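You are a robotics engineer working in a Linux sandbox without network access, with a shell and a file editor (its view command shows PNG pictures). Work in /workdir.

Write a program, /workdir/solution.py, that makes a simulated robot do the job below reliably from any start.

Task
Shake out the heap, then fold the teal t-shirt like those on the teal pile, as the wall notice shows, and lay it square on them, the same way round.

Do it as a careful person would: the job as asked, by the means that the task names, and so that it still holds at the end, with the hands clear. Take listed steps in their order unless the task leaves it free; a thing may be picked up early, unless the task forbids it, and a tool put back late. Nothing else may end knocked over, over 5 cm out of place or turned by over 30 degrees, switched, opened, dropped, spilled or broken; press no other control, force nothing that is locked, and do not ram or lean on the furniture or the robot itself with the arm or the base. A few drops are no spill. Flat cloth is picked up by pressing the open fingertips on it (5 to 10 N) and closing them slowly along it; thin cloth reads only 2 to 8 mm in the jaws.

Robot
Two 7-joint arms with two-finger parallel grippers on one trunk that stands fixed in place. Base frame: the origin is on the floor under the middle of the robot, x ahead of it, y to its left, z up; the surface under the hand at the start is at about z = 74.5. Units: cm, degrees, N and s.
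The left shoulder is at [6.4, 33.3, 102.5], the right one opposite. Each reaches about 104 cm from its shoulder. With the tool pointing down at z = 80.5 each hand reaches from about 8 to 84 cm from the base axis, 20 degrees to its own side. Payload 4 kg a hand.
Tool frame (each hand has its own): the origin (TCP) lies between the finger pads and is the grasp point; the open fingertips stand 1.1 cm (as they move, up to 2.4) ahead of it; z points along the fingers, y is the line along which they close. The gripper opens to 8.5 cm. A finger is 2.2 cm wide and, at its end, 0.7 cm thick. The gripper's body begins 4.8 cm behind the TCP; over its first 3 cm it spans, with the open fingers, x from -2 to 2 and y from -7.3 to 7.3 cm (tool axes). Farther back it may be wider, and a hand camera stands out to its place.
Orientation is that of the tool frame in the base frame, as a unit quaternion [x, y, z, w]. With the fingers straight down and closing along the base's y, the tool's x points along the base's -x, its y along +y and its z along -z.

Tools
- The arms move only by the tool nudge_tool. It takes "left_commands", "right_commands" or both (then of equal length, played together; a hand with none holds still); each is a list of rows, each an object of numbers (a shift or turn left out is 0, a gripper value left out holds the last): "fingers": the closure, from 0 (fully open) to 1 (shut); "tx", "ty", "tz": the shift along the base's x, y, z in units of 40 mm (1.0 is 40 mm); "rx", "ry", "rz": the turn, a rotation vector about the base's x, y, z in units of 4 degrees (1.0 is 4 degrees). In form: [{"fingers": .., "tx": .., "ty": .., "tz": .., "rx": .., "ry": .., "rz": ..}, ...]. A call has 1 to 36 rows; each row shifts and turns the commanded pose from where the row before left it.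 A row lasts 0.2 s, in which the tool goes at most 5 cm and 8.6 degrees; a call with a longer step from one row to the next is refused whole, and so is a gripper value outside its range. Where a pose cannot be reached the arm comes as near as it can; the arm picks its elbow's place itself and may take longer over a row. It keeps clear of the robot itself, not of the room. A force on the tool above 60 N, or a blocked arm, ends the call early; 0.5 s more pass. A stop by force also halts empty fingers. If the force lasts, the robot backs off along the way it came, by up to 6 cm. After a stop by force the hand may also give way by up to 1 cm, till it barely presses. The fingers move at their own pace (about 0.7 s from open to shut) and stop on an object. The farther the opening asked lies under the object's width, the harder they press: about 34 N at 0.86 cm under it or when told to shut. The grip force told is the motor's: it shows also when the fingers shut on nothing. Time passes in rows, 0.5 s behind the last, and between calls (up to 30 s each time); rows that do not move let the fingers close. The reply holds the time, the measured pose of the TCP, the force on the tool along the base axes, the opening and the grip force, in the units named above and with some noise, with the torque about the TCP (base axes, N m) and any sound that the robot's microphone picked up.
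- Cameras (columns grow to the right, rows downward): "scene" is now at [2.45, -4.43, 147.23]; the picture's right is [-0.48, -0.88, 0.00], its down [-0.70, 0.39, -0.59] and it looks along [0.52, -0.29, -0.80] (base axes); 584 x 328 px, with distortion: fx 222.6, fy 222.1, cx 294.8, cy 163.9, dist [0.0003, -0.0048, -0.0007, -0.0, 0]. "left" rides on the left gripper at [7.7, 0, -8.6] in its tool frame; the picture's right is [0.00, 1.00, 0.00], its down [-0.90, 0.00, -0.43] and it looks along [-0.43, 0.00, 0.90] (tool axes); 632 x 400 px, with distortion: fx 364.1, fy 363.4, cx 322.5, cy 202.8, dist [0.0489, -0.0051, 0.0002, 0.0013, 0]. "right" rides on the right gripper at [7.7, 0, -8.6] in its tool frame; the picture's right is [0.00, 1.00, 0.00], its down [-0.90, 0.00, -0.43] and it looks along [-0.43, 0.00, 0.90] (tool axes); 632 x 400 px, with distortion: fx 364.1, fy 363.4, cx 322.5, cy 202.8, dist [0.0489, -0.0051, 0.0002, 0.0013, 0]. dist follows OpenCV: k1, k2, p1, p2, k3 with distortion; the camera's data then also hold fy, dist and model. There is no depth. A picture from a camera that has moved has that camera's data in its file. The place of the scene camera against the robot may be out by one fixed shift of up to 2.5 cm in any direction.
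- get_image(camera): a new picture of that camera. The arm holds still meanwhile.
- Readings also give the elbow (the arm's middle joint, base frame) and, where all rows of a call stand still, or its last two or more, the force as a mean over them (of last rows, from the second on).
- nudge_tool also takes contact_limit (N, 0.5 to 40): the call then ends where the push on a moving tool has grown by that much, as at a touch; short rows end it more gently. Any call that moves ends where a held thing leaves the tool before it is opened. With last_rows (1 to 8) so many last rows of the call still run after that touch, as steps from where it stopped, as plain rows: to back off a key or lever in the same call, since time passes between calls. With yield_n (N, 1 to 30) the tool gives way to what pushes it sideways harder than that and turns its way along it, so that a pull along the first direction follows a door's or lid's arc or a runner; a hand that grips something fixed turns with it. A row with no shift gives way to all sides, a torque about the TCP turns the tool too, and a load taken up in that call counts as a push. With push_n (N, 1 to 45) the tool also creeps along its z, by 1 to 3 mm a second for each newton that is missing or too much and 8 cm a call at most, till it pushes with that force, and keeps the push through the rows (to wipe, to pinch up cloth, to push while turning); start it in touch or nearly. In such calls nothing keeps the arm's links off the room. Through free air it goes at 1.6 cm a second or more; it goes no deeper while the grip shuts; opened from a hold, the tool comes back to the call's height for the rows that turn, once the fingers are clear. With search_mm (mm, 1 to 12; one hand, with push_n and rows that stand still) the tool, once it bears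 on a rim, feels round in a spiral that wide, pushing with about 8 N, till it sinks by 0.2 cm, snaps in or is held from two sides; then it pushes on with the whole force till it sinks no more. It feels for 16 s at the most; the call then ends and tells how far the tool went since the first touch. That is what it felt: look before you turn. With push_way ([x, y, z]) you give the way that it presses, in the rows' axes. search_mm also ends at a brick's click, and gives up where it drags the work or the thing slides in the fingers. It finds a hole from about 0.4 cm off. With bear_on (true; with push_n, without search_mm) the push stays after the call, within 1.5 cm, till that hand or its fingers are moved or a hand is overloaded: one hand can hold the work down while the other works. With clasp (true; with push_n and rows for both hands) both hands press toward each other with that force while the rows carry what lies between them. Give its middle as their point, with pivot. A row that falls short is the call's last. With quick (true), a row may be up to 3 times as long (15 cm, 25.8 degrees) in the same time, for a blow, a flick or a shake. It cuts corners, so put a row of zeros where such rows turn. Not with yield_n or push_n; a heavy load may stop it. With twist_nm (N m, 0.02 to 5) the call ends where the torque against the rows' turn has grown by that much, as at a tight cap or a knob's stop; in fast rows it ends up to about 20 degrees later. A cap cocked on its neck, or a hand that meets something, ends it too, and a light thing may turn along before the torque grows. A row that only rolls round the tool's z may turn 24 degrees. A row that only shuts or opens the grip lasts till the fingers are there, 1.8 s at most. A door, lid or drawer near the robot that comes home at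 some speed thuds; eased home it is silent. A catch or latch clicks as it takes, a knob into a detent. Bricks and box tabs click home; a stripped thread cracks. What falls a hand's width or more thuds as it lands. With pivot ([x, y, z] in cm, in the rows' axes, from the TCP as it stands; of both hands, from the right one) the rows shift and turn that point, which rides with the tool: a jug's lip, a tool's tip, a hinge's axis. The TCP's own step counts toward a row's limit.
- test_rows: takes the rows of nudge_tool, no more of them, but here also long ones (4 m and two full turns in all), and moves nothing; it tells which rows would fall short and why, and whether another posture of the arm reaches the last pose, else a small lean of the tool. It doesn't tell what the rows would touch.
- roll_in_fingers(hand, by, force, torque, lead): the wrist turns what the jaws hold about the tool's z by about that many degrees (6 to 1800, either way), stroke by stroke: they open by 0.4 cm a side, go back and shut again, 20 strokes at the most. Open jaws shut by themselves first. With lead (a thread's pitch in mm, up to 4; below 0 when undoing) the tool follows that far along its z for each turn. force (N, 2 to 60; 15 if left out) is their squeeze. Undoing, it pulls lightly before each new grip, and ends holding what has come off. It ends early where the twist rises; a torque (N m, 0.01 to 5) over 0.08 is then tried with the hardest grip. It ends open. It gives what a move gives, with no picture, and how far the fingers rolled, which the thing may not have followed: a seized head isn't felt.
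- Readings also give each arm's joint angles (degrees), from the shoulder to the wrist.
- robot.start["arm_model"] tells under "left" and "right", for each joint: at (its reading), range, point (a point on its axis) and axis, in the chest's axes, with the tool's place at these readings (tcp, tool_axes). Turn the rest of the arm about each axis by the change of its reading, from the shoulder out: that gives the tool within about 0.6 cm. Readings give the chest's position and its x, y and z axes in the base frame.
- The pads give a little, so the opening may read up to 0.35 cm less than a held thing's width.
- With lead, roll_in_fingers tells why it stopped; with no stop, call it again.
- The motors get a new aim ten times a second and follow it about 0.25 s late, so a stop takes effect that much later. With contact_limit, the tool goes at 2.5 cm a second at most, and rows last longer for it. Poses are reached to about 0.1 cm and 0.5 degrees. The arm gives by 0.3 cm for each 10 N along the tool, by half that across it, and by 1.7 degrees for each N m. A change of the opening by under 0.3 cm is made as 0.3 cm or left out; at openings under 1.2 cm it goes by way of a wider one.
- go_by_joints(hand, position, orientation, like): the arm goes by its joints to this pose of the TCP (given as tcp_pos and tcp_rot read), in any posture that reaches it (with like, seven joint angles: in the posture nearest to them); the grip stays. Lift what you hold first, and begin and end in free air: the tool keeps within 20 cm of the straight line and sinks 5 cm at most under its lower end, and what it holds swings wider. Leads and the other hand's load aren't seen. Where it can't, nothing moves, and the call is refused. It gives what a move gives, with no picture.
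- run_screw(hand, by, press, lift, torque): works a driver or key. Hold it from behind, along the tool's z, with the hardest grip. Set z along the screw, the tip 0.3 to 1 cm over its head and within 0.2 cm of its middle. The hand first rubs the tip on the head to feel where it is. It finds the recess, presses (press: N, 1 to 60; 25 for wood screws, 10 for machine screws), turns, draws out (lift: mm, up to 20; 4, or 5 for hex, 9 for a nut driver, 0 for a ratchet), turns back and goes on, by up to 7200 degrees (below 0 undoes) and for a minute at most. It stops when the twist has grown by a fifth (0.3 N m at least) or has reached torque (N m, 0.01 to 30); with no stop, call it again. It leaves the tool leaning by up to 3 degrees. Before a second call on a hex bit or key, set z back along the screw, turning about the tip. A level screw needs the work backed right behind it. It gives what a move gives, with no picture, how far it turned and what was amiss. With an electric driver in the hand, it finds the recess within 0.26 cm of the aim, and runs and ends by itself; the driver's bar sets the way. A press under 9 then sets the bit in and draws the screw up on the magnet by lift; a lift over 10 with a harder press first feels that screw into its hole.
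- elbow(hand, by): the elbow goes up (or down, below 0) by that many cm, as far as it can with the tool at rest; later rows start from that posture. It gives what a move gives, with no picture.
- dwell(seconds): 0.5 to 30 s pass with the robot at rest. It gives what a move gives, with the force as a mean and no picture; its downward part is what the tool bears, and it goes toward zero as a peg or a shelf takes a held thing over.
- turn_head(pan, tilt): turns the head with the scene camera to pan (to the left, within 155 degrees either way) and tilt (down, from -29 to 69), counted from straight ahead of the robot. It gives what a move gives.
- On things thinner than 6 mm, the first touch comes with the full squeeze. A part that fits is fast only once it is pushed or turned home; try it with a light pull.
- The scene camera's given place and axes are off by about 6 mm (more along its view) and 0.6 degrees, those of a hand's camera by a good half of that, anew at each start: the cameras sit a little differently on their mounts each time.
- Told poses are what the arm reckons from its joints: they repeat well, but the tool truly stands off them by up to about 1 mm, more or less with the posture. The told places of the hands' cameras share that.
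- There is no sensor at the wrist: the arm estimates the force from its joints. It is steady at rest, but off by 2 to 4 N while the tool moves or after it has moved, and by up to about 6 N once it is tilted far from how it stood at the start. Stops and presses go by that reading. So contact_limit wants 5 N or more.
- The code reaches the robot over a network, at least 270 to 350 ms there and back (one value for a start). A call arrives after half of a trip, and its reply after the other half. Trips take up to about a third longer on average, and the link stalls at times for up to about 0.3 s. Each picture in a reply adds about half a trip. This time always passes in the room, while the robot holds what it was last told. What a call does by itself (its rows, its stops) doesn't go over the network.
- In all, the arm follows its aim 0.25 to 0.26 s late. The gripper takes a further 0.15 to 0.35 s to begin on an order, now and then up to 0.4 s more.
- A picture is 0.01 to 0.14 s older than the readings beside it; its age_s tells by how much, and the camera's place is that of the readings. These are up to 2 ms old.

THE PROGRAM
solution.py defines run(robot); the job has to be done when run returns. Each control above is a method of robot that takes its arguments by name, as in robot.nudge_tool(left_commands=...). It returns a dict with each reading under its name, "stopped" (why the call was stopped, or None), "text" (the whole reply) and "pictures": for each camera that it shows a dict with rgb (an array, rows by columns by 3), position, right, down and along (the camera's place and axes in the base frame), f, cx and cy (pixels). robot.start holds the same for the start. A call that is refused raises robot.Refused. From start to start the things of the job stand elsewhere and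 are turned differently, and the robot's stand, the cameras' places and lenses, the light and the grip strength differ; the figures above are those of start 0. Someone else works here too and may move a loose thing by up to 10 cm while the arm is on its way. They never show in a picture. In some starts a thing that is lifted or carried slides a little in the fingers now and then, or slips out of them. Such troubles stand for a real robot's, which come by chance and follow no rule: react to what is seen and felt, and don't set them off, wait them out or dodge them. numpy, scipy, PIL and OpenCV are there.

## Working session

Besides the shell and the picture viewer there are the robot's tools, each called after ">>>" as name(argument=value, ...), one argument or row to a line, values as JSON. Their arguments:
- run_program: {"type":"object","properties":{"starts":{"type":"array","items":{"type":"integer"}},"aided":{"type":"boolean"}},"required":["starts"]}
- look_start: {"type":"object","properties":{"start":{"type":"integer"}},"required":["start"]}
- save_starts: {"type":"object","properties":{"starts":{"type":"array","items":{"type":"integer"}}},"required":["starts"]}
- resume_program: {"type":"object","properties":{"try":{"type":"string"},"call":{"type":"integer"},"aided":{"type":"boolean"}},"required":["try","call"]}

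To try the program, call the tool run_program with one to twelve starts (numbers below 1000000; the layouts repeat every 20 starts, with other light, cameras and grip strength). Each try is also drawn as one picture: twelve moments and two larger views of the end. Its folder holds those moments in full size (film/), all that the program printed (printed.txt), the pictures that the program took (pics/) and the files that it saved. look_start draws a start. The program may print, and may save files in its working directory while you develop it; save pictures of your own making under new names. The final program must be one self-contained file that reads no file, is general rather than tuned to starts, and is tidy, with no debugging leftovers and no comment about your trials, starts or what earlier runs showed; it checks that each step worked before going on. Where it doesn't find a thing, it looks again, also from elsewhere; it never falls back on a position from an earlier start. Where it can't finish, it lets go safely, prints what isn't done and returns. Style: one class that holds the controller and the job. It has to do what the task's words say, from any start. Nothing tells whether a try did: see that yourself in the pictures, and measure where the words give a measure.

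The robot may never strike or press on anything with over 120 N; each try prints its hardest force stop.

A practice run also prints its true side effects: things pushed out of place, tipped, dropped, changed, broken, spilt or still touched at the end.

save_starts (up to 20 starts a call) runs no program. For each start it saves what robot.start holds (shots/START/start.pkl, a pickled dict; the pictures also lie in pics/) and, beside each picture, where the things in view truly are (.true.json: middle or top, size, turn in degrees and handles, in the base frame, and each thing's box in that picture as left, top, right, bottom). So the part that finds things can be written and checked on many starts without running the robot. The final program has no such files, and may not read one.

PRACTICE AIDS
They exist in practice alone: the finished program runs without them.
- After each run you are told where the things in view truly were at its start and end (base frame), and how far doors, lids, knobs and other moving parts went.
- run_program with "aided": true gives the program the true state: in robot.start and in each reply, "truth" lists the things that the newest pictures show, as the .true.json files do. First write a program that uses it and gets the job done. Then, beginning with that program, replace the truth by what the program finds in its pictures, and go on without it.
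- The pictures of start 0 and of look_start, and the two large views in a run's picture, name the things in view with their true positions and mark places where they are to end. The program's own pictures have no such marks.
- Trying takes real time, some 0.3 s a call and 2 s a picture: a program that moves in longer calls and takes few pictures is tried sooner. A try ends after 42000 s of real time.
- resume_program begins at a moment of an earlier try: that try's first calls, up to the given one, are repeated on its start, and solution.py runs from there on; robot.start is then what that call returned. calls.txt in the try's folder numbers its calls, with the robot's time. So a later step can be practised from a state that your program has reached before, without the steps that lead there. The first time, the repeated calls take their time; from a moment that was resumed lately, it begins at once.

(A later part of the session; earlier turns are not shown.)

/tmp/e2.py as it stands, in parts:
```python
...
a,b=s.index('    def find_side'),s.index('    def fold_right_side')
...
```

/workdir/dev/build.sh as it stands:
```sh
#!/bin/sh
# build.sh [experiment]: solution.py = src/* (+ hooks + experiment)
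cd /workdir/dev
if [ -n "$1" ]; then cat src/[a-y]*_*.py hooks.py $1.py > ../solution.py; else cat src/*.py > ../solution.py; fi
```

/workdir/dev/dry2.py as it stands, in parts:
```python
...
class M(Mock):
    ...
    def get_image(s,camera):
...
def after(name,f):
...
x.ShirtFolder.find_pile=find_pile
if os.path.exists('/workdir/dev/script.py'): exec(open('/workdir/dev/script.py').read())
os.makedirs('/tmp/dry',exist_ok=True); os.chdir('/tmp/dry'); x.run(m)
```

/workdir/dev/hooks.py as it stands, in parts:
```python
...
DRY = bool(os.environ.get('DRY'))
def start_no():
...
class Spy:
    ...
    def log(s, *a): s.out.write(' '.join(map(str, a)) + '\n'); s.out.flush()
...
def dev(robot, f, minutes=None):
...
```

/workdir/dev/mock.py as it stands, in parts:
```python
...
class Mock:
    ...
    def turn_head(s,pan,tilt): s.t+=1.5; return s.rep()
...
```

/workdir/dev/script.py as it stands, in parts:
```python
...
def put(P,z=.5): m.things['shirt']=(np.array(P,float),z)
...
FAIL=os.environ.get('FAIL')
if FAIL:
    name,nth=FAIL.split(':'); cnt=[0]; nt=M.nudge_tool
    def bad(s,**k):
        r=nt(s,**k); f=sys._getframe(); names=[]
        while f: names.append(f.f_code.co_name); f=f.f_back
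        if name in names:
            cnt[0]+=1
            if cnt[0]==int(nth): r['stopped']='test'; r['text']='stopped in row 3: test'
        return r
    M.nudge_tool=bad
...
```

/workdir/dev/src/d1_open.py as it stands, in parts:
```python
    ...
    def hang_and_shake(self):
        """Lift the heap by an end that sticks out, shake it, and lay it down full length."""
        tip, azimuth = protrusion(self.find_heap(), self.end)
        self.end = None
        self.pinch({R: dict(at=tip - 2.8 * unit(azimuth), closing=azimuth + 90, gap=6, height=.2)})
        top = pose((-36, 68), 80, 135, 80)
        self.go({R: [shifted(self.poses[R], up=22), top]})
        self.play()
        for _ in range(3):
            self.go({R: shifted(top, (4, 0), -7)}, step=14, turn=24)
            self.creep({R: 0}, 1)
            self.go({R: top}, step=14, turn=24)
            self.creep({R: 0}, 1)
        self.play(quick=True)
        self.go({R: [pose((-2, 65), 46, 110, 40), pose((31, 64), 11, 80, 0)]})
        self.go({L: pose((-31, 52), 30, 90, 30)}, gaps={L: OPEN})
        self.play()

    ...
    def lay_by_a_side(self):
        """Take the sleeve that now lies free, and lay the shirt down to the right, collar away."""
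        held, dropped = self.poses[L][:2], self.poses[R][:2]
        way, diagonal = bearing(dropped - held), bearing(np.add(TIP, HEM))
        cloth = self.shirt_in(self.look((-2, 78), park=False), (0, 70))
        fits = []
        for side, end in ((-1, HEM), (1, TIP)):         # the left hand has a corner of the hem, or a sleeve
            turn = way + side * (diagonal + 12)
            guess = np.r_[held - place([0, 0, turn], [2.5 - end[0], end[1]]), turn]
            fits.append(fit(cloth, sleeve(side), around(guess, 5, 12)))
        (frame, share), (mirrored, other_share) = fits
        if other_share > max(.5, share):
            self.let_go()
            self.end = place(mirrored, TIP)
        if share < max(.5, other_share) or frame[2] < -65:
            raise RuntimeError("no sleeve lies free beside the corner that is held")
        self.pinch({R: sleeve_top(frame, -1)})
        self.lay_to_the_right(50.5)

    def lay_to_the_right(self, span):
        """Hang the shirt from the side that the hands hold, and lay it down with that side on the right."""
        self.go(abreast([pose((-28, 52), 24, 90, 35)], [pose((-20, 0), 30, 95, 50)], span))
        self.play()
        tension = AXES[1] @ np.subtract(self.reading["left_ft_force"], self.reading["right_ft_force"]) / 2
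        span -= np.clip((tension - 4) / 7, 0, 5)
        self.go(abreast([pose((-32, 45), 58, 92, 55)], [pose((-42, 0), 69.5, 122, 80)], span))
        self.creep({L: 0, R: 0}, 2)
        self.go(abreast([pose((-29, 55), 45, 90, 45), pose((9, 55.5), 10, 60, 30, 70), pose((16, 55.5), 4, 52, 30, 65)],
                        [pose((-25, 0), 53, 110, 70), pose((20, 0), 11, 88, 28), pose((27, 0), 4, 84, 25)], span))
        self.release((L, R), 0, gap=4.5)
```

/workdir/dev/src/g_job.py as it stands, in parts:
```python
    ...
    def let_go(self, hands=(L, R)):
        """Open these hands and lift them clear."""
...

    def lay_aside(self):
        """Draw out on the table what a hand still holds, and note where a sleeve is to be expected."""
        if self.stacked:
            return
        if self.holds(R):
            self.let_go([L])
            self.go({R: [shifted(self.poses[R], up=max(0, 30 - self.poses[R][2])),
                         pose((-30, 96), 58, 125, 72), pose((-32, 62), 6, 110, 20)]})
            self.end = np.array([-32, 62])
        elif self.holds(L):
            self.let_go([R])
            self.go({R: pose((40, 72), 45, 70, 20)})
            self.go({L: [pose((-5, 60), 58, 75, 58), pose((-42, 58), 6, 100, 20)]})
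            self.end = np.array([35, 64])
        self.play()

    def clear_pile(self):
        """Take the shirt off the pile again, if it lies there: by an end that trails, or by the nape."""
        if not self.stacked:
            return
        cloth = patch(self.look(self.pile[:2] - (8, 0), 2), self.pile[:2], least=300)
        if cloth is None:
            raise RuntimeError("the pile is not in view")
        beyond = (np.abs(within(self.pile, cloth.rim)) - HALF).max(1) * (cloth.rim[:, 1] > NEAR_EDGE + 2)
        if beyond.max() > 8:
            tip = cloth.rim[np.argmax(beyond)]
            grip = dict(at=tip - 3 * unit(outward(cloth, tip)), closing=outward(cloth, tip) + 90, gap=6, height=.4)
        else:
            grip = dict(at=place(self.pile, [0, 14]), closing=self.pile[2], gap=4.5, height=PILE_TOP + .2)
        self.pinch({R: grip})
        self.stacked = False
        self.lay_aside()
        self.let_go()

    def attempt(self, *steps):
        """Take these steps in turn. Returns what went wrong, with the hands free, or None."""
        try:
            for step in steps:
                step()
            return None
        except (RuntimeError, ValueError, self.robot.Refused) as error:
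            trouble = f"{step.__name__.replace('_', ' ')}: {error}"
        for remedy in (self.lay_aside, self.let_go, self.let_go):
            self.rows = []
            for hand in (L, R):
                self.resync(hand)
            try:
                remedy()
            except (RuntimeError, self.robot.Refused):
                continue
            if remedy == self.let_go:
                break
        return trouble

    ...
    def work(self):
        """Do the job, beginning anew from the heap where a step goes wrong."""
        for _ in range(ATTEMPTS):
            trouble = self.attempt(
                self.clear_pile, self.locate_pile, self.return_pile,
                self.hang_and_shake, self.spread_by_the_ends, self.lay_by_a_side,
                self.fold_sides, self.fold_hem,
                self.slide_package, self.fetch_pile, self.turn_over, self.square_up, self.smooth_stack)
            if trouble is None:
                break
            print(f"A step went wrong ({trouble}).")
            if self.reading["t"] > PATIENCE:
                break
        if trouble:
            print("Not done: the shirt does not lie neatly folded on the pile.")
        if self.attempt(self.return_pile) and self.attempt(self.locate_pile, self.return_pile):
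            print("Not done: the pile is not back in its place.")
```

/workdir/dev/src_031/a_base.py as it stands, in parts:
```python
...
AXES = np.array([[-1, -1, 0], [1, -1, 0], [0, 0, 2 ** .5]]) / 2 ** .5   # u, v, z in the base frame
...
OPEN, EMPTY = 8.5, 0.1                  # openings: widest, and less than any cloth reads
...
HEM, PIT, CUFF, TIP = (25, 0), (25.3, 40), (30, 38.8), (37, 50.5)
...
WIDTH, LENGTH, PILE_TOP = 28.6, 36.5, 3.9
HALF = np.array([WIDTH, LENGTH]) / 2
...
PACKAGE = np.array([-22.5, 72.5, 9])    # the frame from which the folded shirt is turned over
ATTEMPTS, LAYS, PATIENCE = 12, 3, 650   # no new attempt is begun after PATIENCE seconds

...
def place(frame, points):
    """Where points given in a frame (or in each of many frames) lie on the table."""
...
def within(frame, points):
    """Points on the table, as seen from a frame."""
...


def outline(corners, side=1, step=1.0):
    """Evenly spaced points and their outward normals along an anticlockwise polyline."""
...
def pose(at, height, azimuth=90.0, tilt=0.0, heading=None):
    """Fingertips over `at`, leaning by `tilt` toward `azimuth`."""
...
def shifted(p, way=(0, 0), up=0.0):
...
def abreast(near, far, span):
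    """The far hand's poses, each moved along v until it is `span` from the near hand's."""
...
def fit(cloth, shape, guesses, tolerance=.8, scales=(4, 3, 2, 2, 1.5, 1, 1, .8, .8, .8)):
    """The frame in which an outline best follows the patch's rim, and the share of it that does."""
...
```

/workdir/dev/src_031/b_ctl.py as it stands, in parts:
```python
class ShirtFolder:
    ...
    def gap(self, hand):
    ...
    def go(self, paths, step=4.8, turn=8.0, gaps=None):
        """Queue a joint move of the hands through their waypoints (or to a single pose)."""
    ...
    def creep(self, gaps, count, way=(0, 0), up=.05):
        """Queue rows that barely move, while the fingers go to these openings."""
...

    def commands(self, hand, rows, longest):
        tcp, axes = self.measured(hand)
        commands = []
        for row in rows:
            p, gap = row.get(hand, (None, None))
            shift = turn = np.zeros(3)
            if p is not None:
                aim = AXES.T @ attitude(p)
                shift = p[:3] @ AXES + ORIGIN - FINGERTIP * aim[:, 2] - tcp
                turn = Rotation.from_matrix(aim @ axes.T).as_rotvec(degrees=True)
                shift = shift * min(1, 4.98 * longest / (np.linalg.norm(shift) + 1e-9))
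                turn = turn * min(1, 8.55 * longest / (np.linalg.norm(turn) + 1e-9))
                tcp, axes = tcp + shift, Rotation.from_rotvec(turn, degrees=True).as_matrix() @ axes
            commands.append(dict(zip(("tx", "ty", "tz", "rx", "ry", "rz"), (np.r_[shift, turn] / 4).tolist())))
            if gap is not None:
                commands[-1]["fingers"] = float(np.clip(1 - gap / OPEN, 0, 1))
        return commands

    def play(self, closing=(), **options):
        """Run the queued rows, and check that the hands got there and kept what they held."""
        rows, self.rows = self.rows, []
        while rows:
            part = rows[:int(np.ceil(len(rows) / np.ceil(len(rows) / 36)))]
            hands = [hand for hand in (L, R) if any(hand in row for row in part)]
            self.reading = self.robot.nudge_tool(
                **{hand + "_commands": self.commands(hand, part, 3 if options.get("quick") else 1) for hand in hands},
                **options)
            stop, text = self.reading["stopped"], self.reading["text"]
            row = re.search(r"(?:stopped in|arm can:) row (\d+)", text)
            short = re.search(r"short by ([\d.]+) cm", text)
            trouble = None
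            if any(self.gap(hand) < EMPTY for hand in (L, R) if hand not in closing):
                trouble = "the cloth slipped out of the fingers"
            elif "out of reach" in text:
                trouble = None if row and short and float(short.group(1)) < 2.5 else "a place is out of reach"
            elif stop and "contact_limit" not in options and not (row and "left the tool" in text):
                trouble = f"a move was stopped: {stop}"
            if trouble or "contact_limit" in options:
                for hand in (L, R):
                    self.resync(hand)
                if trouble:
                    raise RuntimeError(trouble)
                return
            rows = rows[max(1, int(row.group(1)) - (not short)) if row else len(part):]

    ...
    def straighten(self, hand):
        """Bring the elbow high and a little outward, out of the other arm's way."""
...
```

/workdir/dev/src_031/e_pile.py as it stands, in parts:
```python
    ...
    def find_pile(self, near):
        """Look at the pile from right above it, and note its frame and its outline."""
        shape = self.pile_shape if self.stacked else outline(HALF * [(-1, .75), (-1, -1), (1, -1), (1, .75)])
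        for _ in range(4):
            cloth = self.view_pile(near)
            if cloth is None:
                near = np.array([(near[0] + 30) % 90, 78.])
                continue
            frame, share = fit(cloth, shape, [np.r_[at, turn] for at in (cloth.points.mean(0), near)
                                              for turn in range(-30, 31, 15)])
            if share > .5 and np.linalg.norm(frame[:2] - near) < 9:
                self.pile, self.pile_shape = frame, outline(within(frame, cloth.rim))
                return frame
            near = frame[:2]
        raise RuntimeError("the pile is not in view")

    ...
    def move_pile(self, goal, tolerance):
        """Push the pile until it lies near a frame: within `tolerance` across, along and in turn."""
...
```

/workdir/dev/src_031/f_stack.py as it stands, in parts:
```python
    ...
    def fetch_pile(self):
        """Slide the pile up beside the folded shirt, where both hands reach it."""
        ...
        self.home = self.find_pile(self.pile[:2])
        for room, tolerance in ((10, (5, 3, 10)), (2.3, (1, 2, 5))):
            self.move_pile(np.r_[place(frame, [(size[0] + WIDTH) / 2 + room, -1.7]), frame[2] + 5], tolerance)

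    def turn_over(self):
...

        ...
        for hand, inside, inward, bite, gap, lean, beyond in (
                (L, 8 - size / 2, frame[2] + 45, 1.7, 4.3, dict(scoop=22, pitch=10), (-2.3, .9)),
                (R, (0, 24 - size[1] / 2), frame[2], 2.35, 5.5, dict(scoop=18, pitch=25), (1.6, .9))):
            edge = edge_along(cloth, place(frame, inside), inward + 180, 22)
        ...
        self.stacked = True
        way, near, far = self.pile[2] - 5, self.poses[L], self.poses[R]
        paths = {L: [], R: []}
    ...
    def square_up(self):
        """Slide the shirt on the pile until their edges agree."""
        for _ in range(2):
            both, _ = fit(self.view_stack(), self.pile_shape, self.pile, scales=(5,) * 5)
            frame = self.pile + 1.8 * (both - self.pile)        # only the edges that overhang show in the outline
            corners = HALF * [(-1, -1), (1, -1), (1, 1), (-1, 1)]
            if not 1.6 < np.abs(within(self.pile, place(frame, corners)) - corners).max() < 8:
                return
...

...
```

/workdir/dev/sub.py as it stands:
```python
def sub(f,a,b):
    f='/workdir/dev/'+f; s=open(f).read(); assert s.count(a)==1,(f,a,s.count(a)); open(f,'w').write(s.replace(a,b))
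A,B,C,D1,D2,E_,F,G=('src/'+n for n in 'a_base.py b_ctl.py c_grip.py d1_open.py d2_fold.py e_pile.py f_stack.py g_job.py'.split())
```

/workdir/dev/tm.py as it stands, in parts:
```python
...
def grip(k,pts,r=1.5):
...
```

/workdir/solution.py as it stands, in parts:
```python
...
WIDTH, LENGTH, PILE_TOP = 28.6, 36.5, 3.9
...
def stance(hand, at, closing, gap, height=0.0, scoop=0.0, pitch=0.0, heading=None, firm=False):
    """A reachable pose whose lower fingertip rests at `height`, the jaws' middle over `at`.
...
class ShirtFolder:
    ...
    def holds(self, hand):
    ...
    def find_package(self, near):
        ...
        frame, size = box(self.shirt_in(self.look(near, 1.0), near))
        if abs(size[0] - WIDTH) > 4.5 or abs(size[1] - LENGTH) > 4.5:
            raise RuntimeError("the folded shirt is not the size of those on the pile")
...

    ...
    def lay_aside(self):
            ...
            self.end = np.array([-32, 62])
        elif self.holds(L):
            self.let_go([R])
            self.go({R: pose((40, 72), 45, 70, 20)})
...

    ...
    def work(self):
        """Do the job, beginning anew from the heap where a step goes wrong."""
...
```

```bash
cd /workdir/dev; cat > e11.py <<'E'
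from sub import *
sub(A,"ATTEMPTS, LAYS, PATIENCE = 12, 3, 650  ","ATTEMPTS, LAYS, PATIENCE = 16, 3, 650  ")
# name the hand
sub(B,'''            trouble = None
            if any(self.gap(hand) < EMPTY for hand in (L, R) if hand not in closing):
                trouble = "the cloth slipped out of the fingers"
''','''            empty = [hand for hand in (L, R) if self.gap(hand) < EMPTY and hand not in closing]
            trouble = None
            if empty:
                trouble = f"the cloth slipped out of the {empty[0]} hand"
''')
sub(B,'''    def commands(self, hand, rows, longest):''','''    def pause(self, hands, count):
        """Queue rows in which the hands rest and keep their grip."""
        self.creep(dict.fromkeys(hands), count)

    def commands(self, hand, rows, longest):''')
sub(D1,'''            self.creep({R: 0}, 1)
            self.go({R: top}, step=14, turn=24)
            self.creep({R: 0}, 1)
''','''            self.pause([R], 1)
            self.go({R: top}, step=14, turn=24)
            self.pause([R], 1)
''')
sub(D1,"< 58:","< 53:")
sub(D1,'''        if other_share > max(.5, share):
            self.let_go()
            self.end = place(mirrored, TIP)
        if share < max(.5, other_share) or frame[2] < -65:
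            raise RuntimeError("no sleeve lies free beside the corner that is held")
''','''        if other_share > max(.5, share):
            self.let_go()
            self.end = place(mirrored, TIP)
            raise RuntimeError("the left hand has a sleeve, not the hem")
        if share < .5 or frame[2] < -65:                # most likely it has a sleeve: begin again from that end
            self.end = np.array([-43, 62])
            self.go({L: pose(self.end, 4, 100, 20)})
            self.let_go()
            raise RuntimeError("no sleeve lies free beside the end that is held")
''')
sub(D1,'''        self.go(abreast([pose((-28, 52), 24, 90, 35)], [pose((-20, 0), 30, 95, 50)], span))
        self.play()
        tension = AXES[1] @ np.subtract(self.reading["left_ft_force"], self.reading["right_ft_force"]) / 2
        span -= np.clip((tension - 4) / 7, 0, 5)
        self.go(abreast([pose((-32, 45), 58, 92, 55)], [pose((-42, 0), 69.5, 122, 80)], span))
        self.creep({L: 0, R: 0}, 2)
''','''        span = self.draw_taut(pose((-28, 52), 24, 90, 35), pose((-20, 0), 30, 95, 50), span)
        self.go(abreast([pose((-32, 45), 58, 92, 55)], [pose((-42, 0), 69.5, 122, 80)], span))
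        self.pause((L, R), 2)
''')
sub(D1,'''    def lay_to_the_right(self, span):''','''    def draw_taut(self, near, far, widest):
        """Lift the held side to these poses and part the hands till it pulls. Returns their span."""
        slack = np.clip(widest - np.linalg.norm(self.poses[R][:3] - self.poses[L][:3]), 1, 10)
        for span in widest - np.arange(0, slack, 2.5)[::-1]:
            self.go(abreast([near], [far], span))
            self.play()
            tension = AXES[1] @ np.subtract(self.reading["left_ft_force"], self.reading["right_ft_force"]) / 2
            if tension > 6:
                return span - min((tension - 3) / 7, 5)
        return widest

    def lay_to_the_right(self, span):''')
sub(E_,'''            frame, share = fit(cloth, shape, [np.r_[at, turn] for at in (cloth.points.mean(0), near)
                                              for turn in range(-30, 31, 15)])
            if share > .5 and np.linalg.norm(frame[:2] - near) < 9:
                self.pile, self.pile_shape = frame, outline(within(frame, cloth.rim))
                return frame
            near = frame[:2]
''','''            for guess in (near, cloth.points.mean(0)):
                frame, share = fit(cloth, shape, [np.r_[guess, turn] for turn in range(-30, 31, 15)])
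                if share > .45 and np.linalg.norm(frame[:2] - near) < 9:
                    self.pile, rim = frame, within(frame, cloth.rim)
                    if self.pile_shape is None or np.all(np.abs(rim) < HALF + 6):      # nothing else touches it
                        self.pile_shape = outline(rim)
                    return frame
            near = frame[:2]
''')
sub(F,'''((10, (5, 3, 10)), (2.3, (1, 2, 5))):
            self.move_pile(np.r_[place(frame, [(size[0] + WIDTH) / 2 + room, -1.7]), frame[2] + 5], tolerance)''',
'''((10, (3, 3, 10)), (2.5, (2.3, 4, 10))):
            self.move_pile(np.r_[place(frame, [(size[0] + WIDTH) / 2 + room, -.4]), frame[2] + 1], tolerance)''')
sub(F,"(-2.3, .9)","(-1.15, .35)"); sub(F,"(1.6, .9)","(1.2, .5)")
sub(F,"way, near, far = self.pile[2] - 5,","way, near, far = self.pile[2],")
sub(F,'''        for _ in range(2):
            both, _ =''','''        for slides_left in (2, 1, 0):
            both, _ =''')
sub(F,"            if not 1.6 < np.abs(within(self.pile, place(frame, corners)) - corners).max() < 8:",
"            if not (slides_left and 2.5 < np.abs(within(self.pile, place(frame, corners)) - corners).max() < 8):")
sub(G,'''            self.go({L: [pose((-5, 60), 58, 75, 58), pose((-42, 58), 6, 100, 20)]})
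            self.end = np.array([35, 64])
''','''            self.go({L: [pose((-34, 56), 84, 95, 90), pose((-40, 66), 80, 98, 100),
                         pose((-15, 65), 46, 80, 55), pose((15, 63), 6, 62, 30)]})
            self.end = np.array([-40, 66])
''')
sub(G,'''        self.lay_aside()
        self.let_go()
''','''        self.lay_aside()
        self.let_go()
        self.end = np.array([-20, 100])

    def make_way(self):
        """Lift the right arm out of the left one's way."""
        self.straighten(R)
        self.go({R: shifted(self.poses[R], up=np.clip(50 - self.poses[R][2], 0, 15))})
        self.play(closing=(L, R))
''')
sub(G,"(self.lay_aside, self.let_go, self.let_go)","(self.lay_aside, *(self.let_go, self.make_way) * 2, self.let_go)")
sub(G,'''self.turn_over, self.square_up, self.smooth_stack)
''','''self.turn_over, self.square_up, self.smooth_stack)
            if trouble and self.stacked:
                trouble = self.attempt(self.square_up, self.smooth_stack)
''')
E
PYTHONPATH=. python3 e11.py && ./build.sh x31 && for s in 16 19; do DRY=1 python3 dry2.py $s 2>&1 | grep -vE "^   (fit|box|fold_line)|pic " | cut -c1-200 > /tmp/d$s.txt; grep -cE "^#" /tmp/d$s.txt; grep -B1 -E "!|ERROR|wrong|Not done|Trace" /tmp/d$s.txt | head -40; tail -1 /tmp/d$s.txt; done; grep -E "draw_taut" /tmp/d16.txt
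```

```text
87
#14[37.4|1] hang_and_shake<attempt(12) R[-36.   68.   80.1] F[0 0 0] g0.40 q0,15,-30,43,40,48,-26
   ! clear (38.7, 1.9, 2.3, 0) j6 [30. 48.] dq 26
#124[324.1] joints right like[-105.   31.  -18.   27.   18.   96.   41.] q[-106.   32.  -26.   28.    7.   95.   45.] None
87
#14[37.6|1] hang_and_shake<attempt(12) R[-36.   68.   80.1] F[0 0 0] g0.40 q-8,17,-45,43,50,51,-30
   ! clear (38.7, 1.9, 2.3, 0) j6 [31. 51.] dq 26
#124[324.3] joints right like[-105.   31.  -18.   28.   18.   96.   41.] q[-107.   32.  -26.   28.    7.   95.   45.] None
#24[68.8|2] draw_taut<lay_to_the_right(6) L[-28.  52.  24.] F[0 0 0] g0.40 q49,33,8,80,-9,33,7 R[-20.  101.5  30. ] F[0 0 0] g0.40 q-1,46,16,56,21,37,-44
```

```bash
cd /workdir/dev; python3 - <<'E'
s=open('script.py').read()
s=s.replace("    name,nth=FAIL.split(':'); cnt=[0]; nt=M.nudge_tool","    name,nth,*who=FAIL.split(':'); cnt=[0]; nt=M.nudge_tool")
s=s.replace("""        r=nt(s,**k); f=sys._getframe(); names=[]
""","""        f=sys._getframe(); names=[]
""").replace("""        if name in names:
            cnt[0]+=1
            if cnt[0]==int(nth): r['stopped']='test'; r['text']='stopped in row 3: test'
        return r""","""        hit=False
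        if name in names: cnt[0]+=1; hit=cnt[0]==int(nth)
        if hit and who: k={a:(b[:int(who[1])] if a.endswith('commands') else b) for a,b in k.items()}
        r=nt(s,**k)
        if hit:
            r['stopped']='test'; r['text']='stopped in row 3: test'
            if who: s.gap[who[0]]=0.; r[who[0]+'_finger_gap']=0.
        return r""")
s+='''
if os.environ.get('NOSLEEVE'):
    once=[1]
    def f(c):
        if once: once.pop(); put([(-36,50),(0,50),(30,58),(10,75),(-20,70)],1)
    after('spread_by_the_ends',f)
    def f(c,*a):
        if c.end is not None: put([(-45,60),(-30,56),(0,52),(24,60),(10,78),(-20,74),(-44,65)],1)
    after('let_go',f)
'''
open('script.py','w').write(s)
E
t(){ echo "=== $*"; env $* DRY=1 python3 dry2.py 16 2>&1 | grep -vE "^   (fit|box|fold_line)|pic " | cut -c1-210 > /tmp/d.txt; grep -m1 -B8 -A7 "went wrong" /tmp/d.txt; tail -1 /tmp/d.txt | cut -c1-60; }
(t FAIL=find_side:1:right:12; t NOSLEEVE=1) > /tmp/a.txt; cat /tmp/a.txt
```

```text
=== FAIL=find_side:1:right:12
#23[66.7|2] pinch<lay_by_a_side(8) R[-12.8  96.1   1.9] F[0 0 0] g0.40 q-16,73,5,26,3,73,-45
#24[68.8|2] draw_taut<lay_to_the_right(6) L[-28.  52.  24.] F[0 0 0] g0.40 q49,33,8,80,-9,33,7 R[-20.  101.5  30. ] F[0 0 0] g0.40 q-1,46,16,56,21,37,-44
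#25[72.1|2] look<find_side(30) L[-32.   45.   58.1] F[0 0 0] g0.40 q48,9,11,67,-8,49,7 R[-42.   93.1  69.6] F[0 0 0] g0.00 q7,41,11,28,25,27,-31
   ! stopped in row 3: test
#26[74.2|2] let_go<lay_aside(6) R[-42.   93.1  69.9] F[0 0 0] g4.50 q7,41,11,28,26,27,-31
#27[79.7|2] lay_aside<attempt(23) L[-33.8  54.8  81.2] F[0 0 0] g0.40 q46,19,12,42,-10,34,5 R[40. 72. 45.] F[0 0 0] g4.50 q-51,10,27,68,-9,83,12
#28[85.0|2] lay_aside<attempt(22) L[15. 63.  6.] F[0 0 0] g0.40 q74,74,6,31,-10,35,5
#29[89.5|3] let_go<attempt(18) L[-28.  38.  16.] F[0 0 0] g4.50 q50,31,9,90,-9,45,13 R[40.  72.  45.2] F[0 0 0] g4.50 q-51,10,27,68,-9,84,12
A step went wrong (fold sides: the cloth slipped out of the right hand).
#30[91.6|3] look<view_pile(6) R[65.7 69.7 51. ] F[0 0 0] g8.50 q-90,31,28,29,-30,97,56
#32[95.4] joints left like[39. 30. -8. 90.  8. 45. 13.] q[40. 31. -6. 90.  3. 44.  4.] None
#33[98.8] joints right like[-105.   30.  -18.   29.   18.   97.   56.] q[-106.   32.  -24.   28.    6.   95.   45.] None
#34[102.9|3] look<find_heap(16) R[-10.  69.  51.] F[0 0 0] g8.50 q-28,23,-55,47,39,104,-53
#36[106.7] joints right like[-11.  17. -18.  47.  18. 104. -53.] q[-12.  18. -18.  47.  21.  99. -44.] None
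#37[108.4|3] look<find_heap(4) R[-25.   68.1  51. ] F[0 0 0] g8.50 q10,32,-16,28,34,103,-54
#39[113.1|3] pinch<hang_and_shake(17) R[-35.2  73.4  -0.6] F[0 0 3] g6.00 q-2,77,-32,28,32,80,35
#153[411.2] joints right like[-105.   31.  -18.   27.   18. 
=== NOSLEEVE=1
#15[43.3|2] hang_and_shake<attempt(25) L[-31.  52.  30.] F[0 0 0] g8.50 q40,34,-2,64,-1,53,4 R[31. 64. 11.] F[0 0 0] g0.40 q-48,23,20,113,-11,45,20
#17[46.8|2] pinch<spread_by_the_ends(11) L[-31.8  63.2   0. ] F[0 0 4] g6.50 q24,82,-28,27,-8,58,72
#18[49.5|2] pinch<spread_by_the_ends(9) L[-31.5  63.5   2.4] F[0 0 0] g0.40 q24,80,-28,28,-9,58,72
diag [-16.5  34.6 -31.8]
#19[54.8|2] look<lay_by_a_side(22) L[-34.   56.8  15.8] F[0 0 0] g0.40 q44,44,7,76,-12,25,9 R[31.4 66.2 16.9] F[0 0 0] g0.40 q-54,14,17,115,-15,43,28
#20[59.9|2] look<lay_by_a_side(21) L[-34.  49.   4.] F[0 0 0] g0.40 q43,50,8,78,-11,32,9 R[-2. 72. 51.] F[0 0 0] g8.50 q-12,12,1,54,9,94,-29
#22[64.6|3] let_go<lay_by_a_side(17) L[-28.  38.  16.] F[0 0 0] g4.50 q48,31,7,90,-7,45,12 R[-2.  72.  51.2] F[0 0 0] g8.50 q-12,13,1,53,9,95,-29
#23[66.9|3] let_go<attempt(7) L[-28.  38.  16.] F[0 0 0] g4.50 q48,31,7,90,-7,45,12 R[-2.  72.  51.5] F[0 0 0] g8.50 q-12,13,1,52,9,95,-29
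A step went wrong (lay by a side: no sleeve lies free beside the end that is held).
#24[70.6|3] look<view_pile(14) R[65.7 69.7 51. ] F[0 0 0] g8.50 q-90,31,29,29,-32,97,56
#26[74.4] joints left like[39. 31. -8. 90.  8. 45. 12.] q[39. 31. -7. 90.  3. 44.  3.] None
#27[77.8] joints right like[-105.   30.  -18.   29.   18.   97.   56.] q[-106.   32.  -24.   28.    6.   95.   45.] None
#28[81.9|3] look<find_heap(16) R[-10.  69.  51.] F[0 0 0] g8.50 q-28,23,-55,47,39,104,-53
#30[85.7] joints right like[-11.  17. -18.  47.  18. 104. -53.] q[-12.  18. -18.  47.  21.  99. -44.] None
#31[87.2|3] look<find_heap(3) R[-8.8 58.  51. ] F[0 0 0] g8.50 q-7,5,-21,63,20,98,-53
#33[92.3|4] pinch<hang_and_shake(19) R[-42.2  61.4  -0.6] F[0 0 3] g6.00 q8,75,-36,34,36,77,42
#147[390.6] joints right like[-105.   31.  -18.   27.   18. 
```

```bash
cd /workdir/dev; cat > e12.py <<'E'
from sub import *
sub(G,"        elif self.holds(L):\n","        elif self.holds(L) and self.home is None:\n")
sub(F,"if abs(size[0] - WIDTH) > 4.5 or abs(size[1] - LENGTH) > 4.5:","if np.abs(size - 2 * HALF).max() > 2.8:")
E
PYTHONPATH=. python3 e12.py; cat > x32.py <<'E'
k=start_no()
INJECT={76:('lay_to_the_right',R),79:('lay_to_the_right',L),82:('nosleeve',None),84:('hang_and_shake',R)}
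def peek(c):
    pinch,rel,pause,fit0=c.pinch,relief,c.pause,fit; todo=[INJECT[k]] if k in INJECT else []; c.step=''
    def r2(P,f):
        pl,H=rel(P,f)
        if DRY: H=2+1.6*np.exp(-((pl-(6,-4))**2).sum(-1)/9)
        inner=np.all(np.abs(pl)<HALF-3,axis=-1)&(pl[...,1]<6)
        c.log(f'   relief med {np.median(H):.1f} p99 {np.percentile(H,99):.1f} max {H.max():.1f} cover {(H[inner]>.3).mean():.2f} over {(np.abs(c.pile_shape[0])-HALF).max():.1f} pile',f); return pl,H
    globals()['relief']=r2
    def p(grips,**kw):
        c.log('   grips',[(h[0],np.round(g['at'],1).tolist(),stance(h,**g)[3:].round().tolist()) for h,g in grips.items()]); pinch(grips,**kw)
    c.pinch=p
    def ps(hands,n):
        pause(hands,n)
        if c.step=='lay_to_the_right': c.play(); c.robot.get_image(camera='scene')
        if todo and todo[0][0]==c.step:
            h=todo.pop()[1]; c.play(quick=c.step=='hang_and_shake'); c.log('   INJECTED drop',h); c.creep({h:3.5},6); c.creep({h:0},5); c.play(closing=[h])
            if DRY: c.robot.r.gap[h]=0.; c.reading[h+'_finger_gap']=0.
            raise RuntimeError('dropped on purpose')
    c.pause=ps
    def f2(*a,**kw):
        fr,sh=fit0(*a,**kw); who=sys._getframe(1).f_code.co_name
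        if todo and todo[0][0]=='nosleeve' and c.step=='lay_by_a_side':
            c.nfit=getattr(c,'nfit',0)+1; c.log('   INJECTED no sleeve'); sh=0.
            if c.nfit==2: todo.pop()
        return fr,sh
    globals()['fit']=f2
    for s in 'clear_pile return_pile let_go lay_aside make_way hang_and_shake spread_by_the_ends lay_by_a_side lay_to_the_right find_side fold_left_side fold_right_side find_strip fold_hem slide_package fetch_pile turn_over square_up smooth_stack'.split():
        def w(*a,f=getattr(c,s),s=s):
            c.log('==',s); c.step=s; r=f(*a)
            if s=='find_side': c.log('   side',r.side,'flat',r.flat,'printed',round(r.cloth.printed),'slack',round(r.slack,1))
            if s=='find_strip': c.log('== hem_up')
            return r
        w.__name__=s; setattr(c,s,w)
def job(c):
    peek(c); c.robot.turn_head(pan=-38,tilt=42); c.work(); c.log('END')
def run(robot): dev(robot,job,minutes=168)
E
./build.sh x32; for s in 76 79 82 84 77; do DRY=1 python3 dry2.py $s > /tmp/d.txt 2>&1; echo == $s; grep -E "ERROR|wrong|Not done|Trace|INJ|END|Error|out of reach" /tmp/d.txt | head -8; done; grep -n "remedy == self.let_go" ../solution.py
```

```text
== 76
   INJECTED drop right
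A step went wrong (lay by a side: dropped on purpose).
END
== 79
   INJECTED drop left
A step went wrong (lay by a side: dropped on purpose).
END
== 82
   INJECTED no sleeve
   INJECTED no sleeve
A step went wrong (lay by a side: no sleeve lies free beside the end that is held).
END
== 84
   INJECTED drop right
A step went wrong (hang and shake: dropped on purpose).
END
== 77
END
1078:            if remedy == self.let_go:
```

```bash
cd /workdir/dev; cp -r src src_032
```

```text
(no output)
```

>>> run_program(
  starts=[67,73,76,77,78,79,80,81,82,83,84,85],
)

```text
start 67: the program ran to its end; ended at 339 s after 118 calls; force stops 0; side effects: shop tee is still touched; picture: runs/032_start67/film.png
truly, at the start (base frame, cm): teal t-shirt middle [58.8, -46.5, 78.9], its own corners (two of the hem, then the upper outer ends) [[66.0, -52.5, 74.9], [56.7, -47.0, 74.7], [73.4, -43.2, 75.7], [59.5, -55.5, 74.6]], the middle of its top edge [53.3, -36.5, 75.0], 12% lying open
truly, at the end (base frame, cm): teal t-shirt middle [49.5, -75.6, 110.2], its own corners (two of the hem, then the upper outer ends) [[30.9, -48.2, 87.8], [30.8, -47.9, 130.6], [60.9, -91.3, 137.1], [61.7, -86.5, 77.0]], the middle of its top edge [60.1, -96.9, 111.4], 14% lying open

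start 73: the program ran to its end; ended at 337 s after 122 calls; force stops 0; side effects: none; picture: runs/032_start73/film.png
truly, at the start (base frame, cm): teal t-shirt middle [58.8, -46.5, 78.9], its own corners (two of the hem, then the upper outer ends) [[66.0, -52.5, 74.9], [56.7, -47.0, 74.7], [73.4, -43.2, 75.7], [59.5, -55.5, 74.6]], the middle of its top edge [53.3, -36.5, 75.0], 12% lying open
truly, at the end (base frame, cm): teal t-shirt middle [53.0, -38.3, 75.7], its own corners (two of the hem, then the upper outer ends) [[57.6, -48.9, 76.6], [63.0, -38.0, 76.1], [65.4, -43.5, 75.4], [61.2, -37.8, 75.8]], the middle of its top edge [63.8, -52.8, 74.7], 29% lying open

start 76: the program ran to its end; ended at 581 s after 226 calls; force stops 0; side effects: shop tee on the floor; picture: runs/032_start76/film.png
truly, at the start (base frame, cm): teal t-shirt middle [58.8, -46.5, 78.9], its own corners (two of the hem, then the upper outer ends) [[66.0, -52.5, 74.9], [56.7, -47.0, 74.7], [73.4, -43.2, 75.7], [59.5, -55.5, 74.6]], the middle of its top edge [53.3, -36.5, 75.0], 12% lying open
truly, at the end (base frame, cm): teal t-shirt middle [32.3, -30.7, 2.4], its own corners (two of the hem, then the upper outer ends) [[42.4, -9.6, 0.2], [26.1, -12.9, 2.6], [37.0, -16.3, 0.1], [38.9, -29.0, 0.1]], the middle of its top edge [24.2, -31.9, 0.4], 20% lying open

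start 77: the program ran to its end; ended at 348 s after 126 calls; force stops 0; side effects: none; picture: runs/032_start77/film.png
truly, at the start (base frame, cm): teal t-shirt middle [58.8, -46.5, 78.9], its own corners (two of the hem, then the upper outer ends) [[66.0, -52.5, 74.9], [56.7, -47.0, 74.7], [73.4, -43.2, 75.7], [59.5, -55.5, 74.6]], the middle of its top edge [53.3, -36.5, 75.0], 12% lying open
truly, at the end (base frame, cm): teal t-shirt middle [12.8, -97.3, 79.6], its own corners (two of the hem, then the upper outer ends) [[25.1, -100.1, 79.3], [18.7, -103.6, 78.9], [18.4, -106.8, 80.0], [14.3, -100.1, 79.3]], the middle of its top edge [29.5, -104.7, 78.6], 28% lying open

start 78: the program ran to its end; ended at 367 s after 121 calls; force stops 0; side effects: none; picture: runs/032_start78/film.png
truly, at the start (base frame, cm): teal t-shirt middle [60.8, -42.1, 78.9], its own corners (two of the hem, then the upper outer ends) [[53.6, -36.0, 74.9], [62.9, -41.5, 74.7], [46.3, -45.3, 75.7], [60.2, -33.0, 74.6]], the middle of its top edge [66.3, -52.1, 75.0], 12% lying open
truly, at the end (base frame, cm): teal t-shirt middle [14.5, -101.5, 79.4], its own corners (two of the hem, then the upper outer ends) [[24.7, -105.6, 78.8], [9.4, -110.7, 79.5], [14.5, -114.8, 79.2], [18.8, -110.4, 79.2]], the middle of its top edge [26.1, -117.2, 78.6], 32% lying open

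start 79: the program ran to its end; ended at 316 s after 111 calls; force stops 0; side effects: shop tee is still touched; picture: runs/032_start79/film.png
truly, at the start (base frame, cm): teal t-shirt middle [60.8, -42.1, 78.9], its own corners (two of the hem, then the upper outer ends) [[53.6, -36.0, 74.9], [62.9, -41.5, 74.7], [46.3, -45.3, 75.7], [60.2, -33.0, 74.6]], the middle of its top edge [66.3, -52.1, 75.0], 12% lying open
truly, at the end (base frame, cm): teal t-shirt middle [69.8, -52.9, 75.6], its own corners (two of the hem, then the upper outer ends) [[29.4, -40.3, 74.7], [64.2, -13.4, 77.4], [105.3, -48.6, 78.7], [59.5, -83.6, 74.6]], the middle of its top edge [86.0, -70.3, 75.9], 86% lying open

start 80: the program ran to its end; ended at 424 s after 152 calls; force stops 0; side effects: shop tee is still touched; picture: runs/032_start80/film.png
truly, at the start (base frame, cm): teal t-shirt middle [60.8, -42.1, 78.9], its own corners (two of the hem, then the upper outer ends) [[53.6, -36.0, 74.9], [62.9, -41.5, 74.7], [46.3, -45.3, 75.7], [60.2, -33.0, 74.6]], the middle of its top edge [66.3, -52.1, 75.0], 12% lying open
truly, at the end (base frame, cm): teal t-shirt middle [77.4, -41.6, 76.5], its own corners (two of the hem, then the upper outer ends) [[64.2, -57.5, 74.7], [69.2, -61.3, 75.8], [86.8, -30.7, 74.6], [88.4, -36.9, 76.6]], the middle of its top edge [60.7, -20.0, 75.5], 29% lying open

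start 81: the program ran to its end; ended at 341 s after 118 calls; force stops 0; side effects: none; picture: runs/032_start81/film.png
truly, at the start (base frame, cm): teal t-shirt middle [58.8, -46.5, 78.9], its own corners (two of the hem, then the upper outer ends) [[66.0, -52.5, 74.9], [56.7, -47.0, 74.7], [73.4, -43.2, 75.7], [59.5, -55.5, 74.6]], the middle of its top edge [53.3, -36.5, 75.0], 12% lying open
truly, at the end (base frame, cm): teal t-shirt middle [8.9, -99.3, 79.6], its own corners (two of the hem, then the upper outer ends) [[19.5, -102.3, 79.5], [14.8, -107.0, 79.5], [12.8, -108.8, 80.1], [10.1, -105.2, 79.6]], the middle of its top edge [22.6, -110.3, 78.6], 28% lying open

start 82: the program ran to its end; ended at 324 s after 115 calls; force stops 0; side effects: none; picture: runs/032_start82/film.png
truly, at the start (base frame, cm): teal t-shirt middle [58.8, -46.5, 78.9], its own corners (two of the hem, then the upper outer ends) [[66.0, -52.5, 74.9], [56.7, -47.0, 74.7], [73.4, -43.2, 75.7], [59.5, -55.5, 74.6]], the middle of its top edge [53.3, -36.5, 75.0], 12% lying open
truly, at the end (base frame, cm): teal t-shirt middle [66.8, -53.9, 75.4], its own corners (two of the hem, then the upper outer ends) [[34.2, -39.5, 74.7], [53.1, -22.4, 77.3], [86.6, -63.4, 78.7], [52.6, -84.1, 75.6]], the middle of its top edge [87.2, -70.0, 74.7], 64% lying open

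start 83: the program ran to its end; ended at 332 s after 120 calls; force stops 0; side effects: none; picture: runs/032_start83/film.png
truly, at the start (base frame, cm): teal t-shirt middle [60.8, -42.1, 78.9], its own corners (two of the hem, then the upper outer ends) [[53.6, -36.0, 74.9], [62.9, -41.5, 74.7], [46.3, -45.3, 75.7], [60.2, -33.0, 74.6]], the middle of its top edge [66.3, -52.1, 75.0], 12% lying open
truly, at the end (base frame, cm): teal t-shirt middle [12.0, -87.2, 79.5], its own corners (two of the hem, then the upper outer ends) [[24.8, -93.5, 79.4], [10.6, -99.1, 79.5], [14.0, -99.4, 79.9], [12.6, -92.5, 79.9]], the middle of its top edge [24.5, -99.3, 78.6], 29% lying open

start 84: the program ran to its end; ended at 335 s after 121 calls; force stops 0; side effects: none; picture: runs/032_start84/film.png
truly, at the start (base frame, cm): teal t-shirt middle [58.8, -46.5, 78.9], its own corners (two of the hem, then the upper outer ends) [[66.0, -52.5, 74.9], [56.7, -47.0, 74.7], [73.4, -43.2, 75.7], [59.5, -55.5, 74.6]], the middle of its top edge [53.3, -36.5, 75.0], 12% lying open
truly, at the end (base frame, cm): teal t-shirt middle [61.4, -62.5, 75.0], its own corners (two of the hem, then the upper outer ends) [[24.0, -50.0, 76.5], [51.4, -22.8, 74.7], [96.5, -49.7, 74.6], [54.8, -93.2, 74.6]], the middle of its top edge [81.0, -83.4, 74.7], 88% lying open

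start 85: the program ran to its end; ended at 325 s after 110 calls; force stops 0; side effects: none; picture: runs/032_start85/film.png
truly, at the start (base frame, cm): teal t-shirt middle [60.8, -42.1, 78.9], its own corners (two of the hem, then the upper outer ends) [[53.6, -36.0, 74.9], [62.9, -41.5, 74.7], [46.3, -45.3, 75.7], [60.2, -33.0, 74.6]], the middle of its top edge [66.3, -52.1, 75.0], 12% lying open
truly, at the end (base frame, cm): teal t-shirt middle [14.4, -101.5, 79.6], its own corners (two of the hem, then the upper outer ends) [[26.2, -103.3, 79.9], [16.9, -113.0, 80.2], [19.8, -110.1, 79.6], [15.9, -107.2, 79.1]], the middle of its top edge [29.4, -112.0, 78.6], 29% lying open
```

```bash
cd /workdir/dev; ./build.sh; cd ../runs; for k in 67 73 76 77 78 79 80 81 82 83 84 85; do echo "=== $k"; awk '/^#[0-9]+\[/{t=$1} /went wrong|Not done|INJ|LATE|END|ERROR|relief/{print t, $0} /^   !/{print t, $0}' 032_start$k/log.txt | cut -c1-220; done
```

```text
=== 67
#45[132.8|4287] A step went wrong (fold sides: the shirt does not lie open).
#118[339.2|10118] LATE
=== 73
#48[133.8|4413] A step went wrong (fold sides: the shirt does not lie open).
#121[336.7|10135] LATE
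=== 76
#28[83.0|3528]    INJECTED drop right
#34[107.4|4425] A step went wrong (lay by a side: dropped on purpose).
#55[174.5|6727] A step went wrong (lay by a side: the left hand has a sleeve, not the hem).
#77[241.8|8932] A step went wrong (lay by a side: the left hand has a sleeve, not the hem).
#92[278.1|9049] A step went wrong (hang and shake: the shirt is not on the table).
#103[303.3|9139] A step went wrong (hang and shake: the shirt is not on the table).
#114[329.1|9231] A step went wrong (hang and shake: the shirt is not on the table).
#129[363.9|9350] A step went wrong (hang and shake: the shirt is not on the table).
#140[387.8|9426] A step went wrong (hang and shake: the shirt is not on the table).
#151[412.6|9511] A step went wrong (hang and shake: the shirt is not on the table).
#166[445.8|9632] A step went wrong (hang and shake: the shirt is not on the table).
#177[470.3|9721] A step went wrong (hang and shake: the shirt is not on the table).
#192[504.3|9832] A step went wrong (hang and shake: the shirt is not on the table).
#203[528.4|9910] A step went wrong (hang and shake: the shirt is not on the table).
#218[564.1|10029] A step went wrong (hang and shake: the shirt is not on the table).
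#225[580.5|10089] LATE
=== 77
#96[280.7|7916]    relief med 2.7 p99 3.7 max 4.2 cover 1.00 over 1.9 pile [ 8.6 74.7  7.8]
#105[296.2|8033]    relief med 2.6 p99 3.6 max 4.1 cover 1.00 over 2.2 pile [ 8.6 74.7  7.8]
#114[313.6|8161]    relief med 2.7 p99 3.7 max 3.9 cover 1.00 over 1.9 pile [ 8.6 74.7  7.8]
#125[347.4|8574] END
=== 78
#108[329.9|8068]    relief med 1.9 p99 3.0 max 3.1 cover 1.00 over 1.6 pile [10.2 72.4  4.2]
#121[366.7] END
=== 79
#29[78.6|3113]    INJECTED drop left
#34[96.3|3869] A step went wrong (lay by a side: dropped on purpose).
#111[316.0|10140] LATE
=== 80
#96[280.0|7745]    relief med 1.8 p99 3.0 max 3.2 cover 1.00 over 2.7 pile [ 8.8 74.4  8.3]
#105[296.5|7893]    relief med 1.8 p99 2.9 max 3.0 cover 1.00 over 2.7 pile [ 8.8 74.4  8.3]
#120[340.6|8844]    relief med 1.8 p99 2.9 max 3.0 cover 1.00 over 2.8 pile [ 8.8 74.4  8.3]
#122[344.4|8856] A step went wrong (smooth stack: it overhangs the pile).
#152[423.8|10108] LATE
=== 81
#97[289.2|7803]    relief med 2.3 p99 3.6 max 3.8 cover 1.00 over 1.3 pile [ 8.3 74.5  8.5]
#106[304.1|7946]    relief med 2.3 p99 3.3 max 3.6 cover 1.00 over 1.4 pile [ 8.3 74.5  8.5]
#117[340.5|8399] END
=== 82
#21[66.5|2386]    INJECTED no sleeve
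#21[66.5|2386]    INJECTED no sleeve
#24[74.3|2607] A step went wrong (lay by a side: no sleeve lies free beside the end that is held).
#49[144.0|4716] A step went wrong (lay by a side: the left hand has a sleeve, not the hem).
#64[192.3|5737]    ! left hand out of reach, approached as far as the arm can: row 13 (row 13: joint 4 at its end (1 is at the shoulder); short by 1.2 cm and 1.0 degrees)
#65[193.8|5819]    ! left hand out of reach, approached as far as the arm can: row 1 (row 1: joint 4 at its end (1 is at the shoulder); short by 1.2 cm and 1.0 degrees)
#66[196.1|5941]    ! left hand out of reach, approached as far as the arm can: row 1 (row 1: joint 4 at its end (1 is at the shoulder); short by 1.1 cm and 1.0 degrees)
#67[197.4|6012]    ! left hand out of reach, approached as far as the arm can: row 1 (row 1: joint 4 at its end (1 is at the shoulder); short by 1.0 cm and 1.0 degrees)
#68[198.6|6076]    ! left hand out of reach, approached as far as the arm can: row 1 (row 1: joint 4 at its end (1 is at the shoulder); short by 1.1 cm and 1.0 degrees)
#69[199.7|6126]    ! left hand out of reach, approached as far as the arm can: row 1 (row 1: joint 4 at its end (1 is at the shoulder); short by 1.1 cm and 1.0 degrees)
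#70[200.7|6177]    ! left hand out of reach, approached as far as the arm can: row 1 (row 1: joint 4 at its end (1 is at the shoulder); short by 1.1 cm and 1.0 degrees)
#71[202.0|6243]    ! left hand out of reach, approached as far as the arm can: row 1 (row 1: joint 4 at its end (1 is at the shoulder); short by 1.1 cm and 1.0 degrees)
#72[203.0|6298]    ! left hand out of reach, approached as far as the arm can: row 1 (row 1: joint 4 at its end (1 is at the shoulder); short by 1.1 cm and 1.0 degrees)
#73[204.1|6360]    ! left hand out of reach, approached as far as the arm can: row 1 (row 1: joint 4 at its end (1 is at the shoulder); short by 1.1 cm and 1.0 degrees)
#74[205.4|6426]    ! left hand out of reach, approached as far as the arm can: row 1 (row 1: joint 4 at its end (1 is at the shoulder); short by 0.7 cm and 1.0 degrees)
#115[323.9] LATE
=== 83
#99[283.0|7945]    relief med 1.7 p99 3.2 max 3.5 cover 1.00 over 1.2 pile [ 9.2 75.2  9. ]
#108[297.9|8070]    relief med 1.8 p99 2.9 max 3.0 cover 1.00 over 1.2 pile [ 9.2 75.2  9. ]
#120[332.3] END
=== 84
#13[31.4|621]    INJECTED drop right
#15[37.7|793] A step went wrong (hang and shake: dropped on purpose).
#31[87.1|2581] A step went wrong (spread by the ends: the shirt was not held by an end).
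#54[153.3|4636] A step went wrong (lay by a side: the left hand has a sleeve, not the hem).
#121[335.1|10245] LATE
=== 85
#98[287.5|7974]    relief med 3.1 p99 4.1 max 4.2 cover 1.00 over 0.9 pile [ 9.1 72.9  6.3]
#109[323.9|8390] END
```

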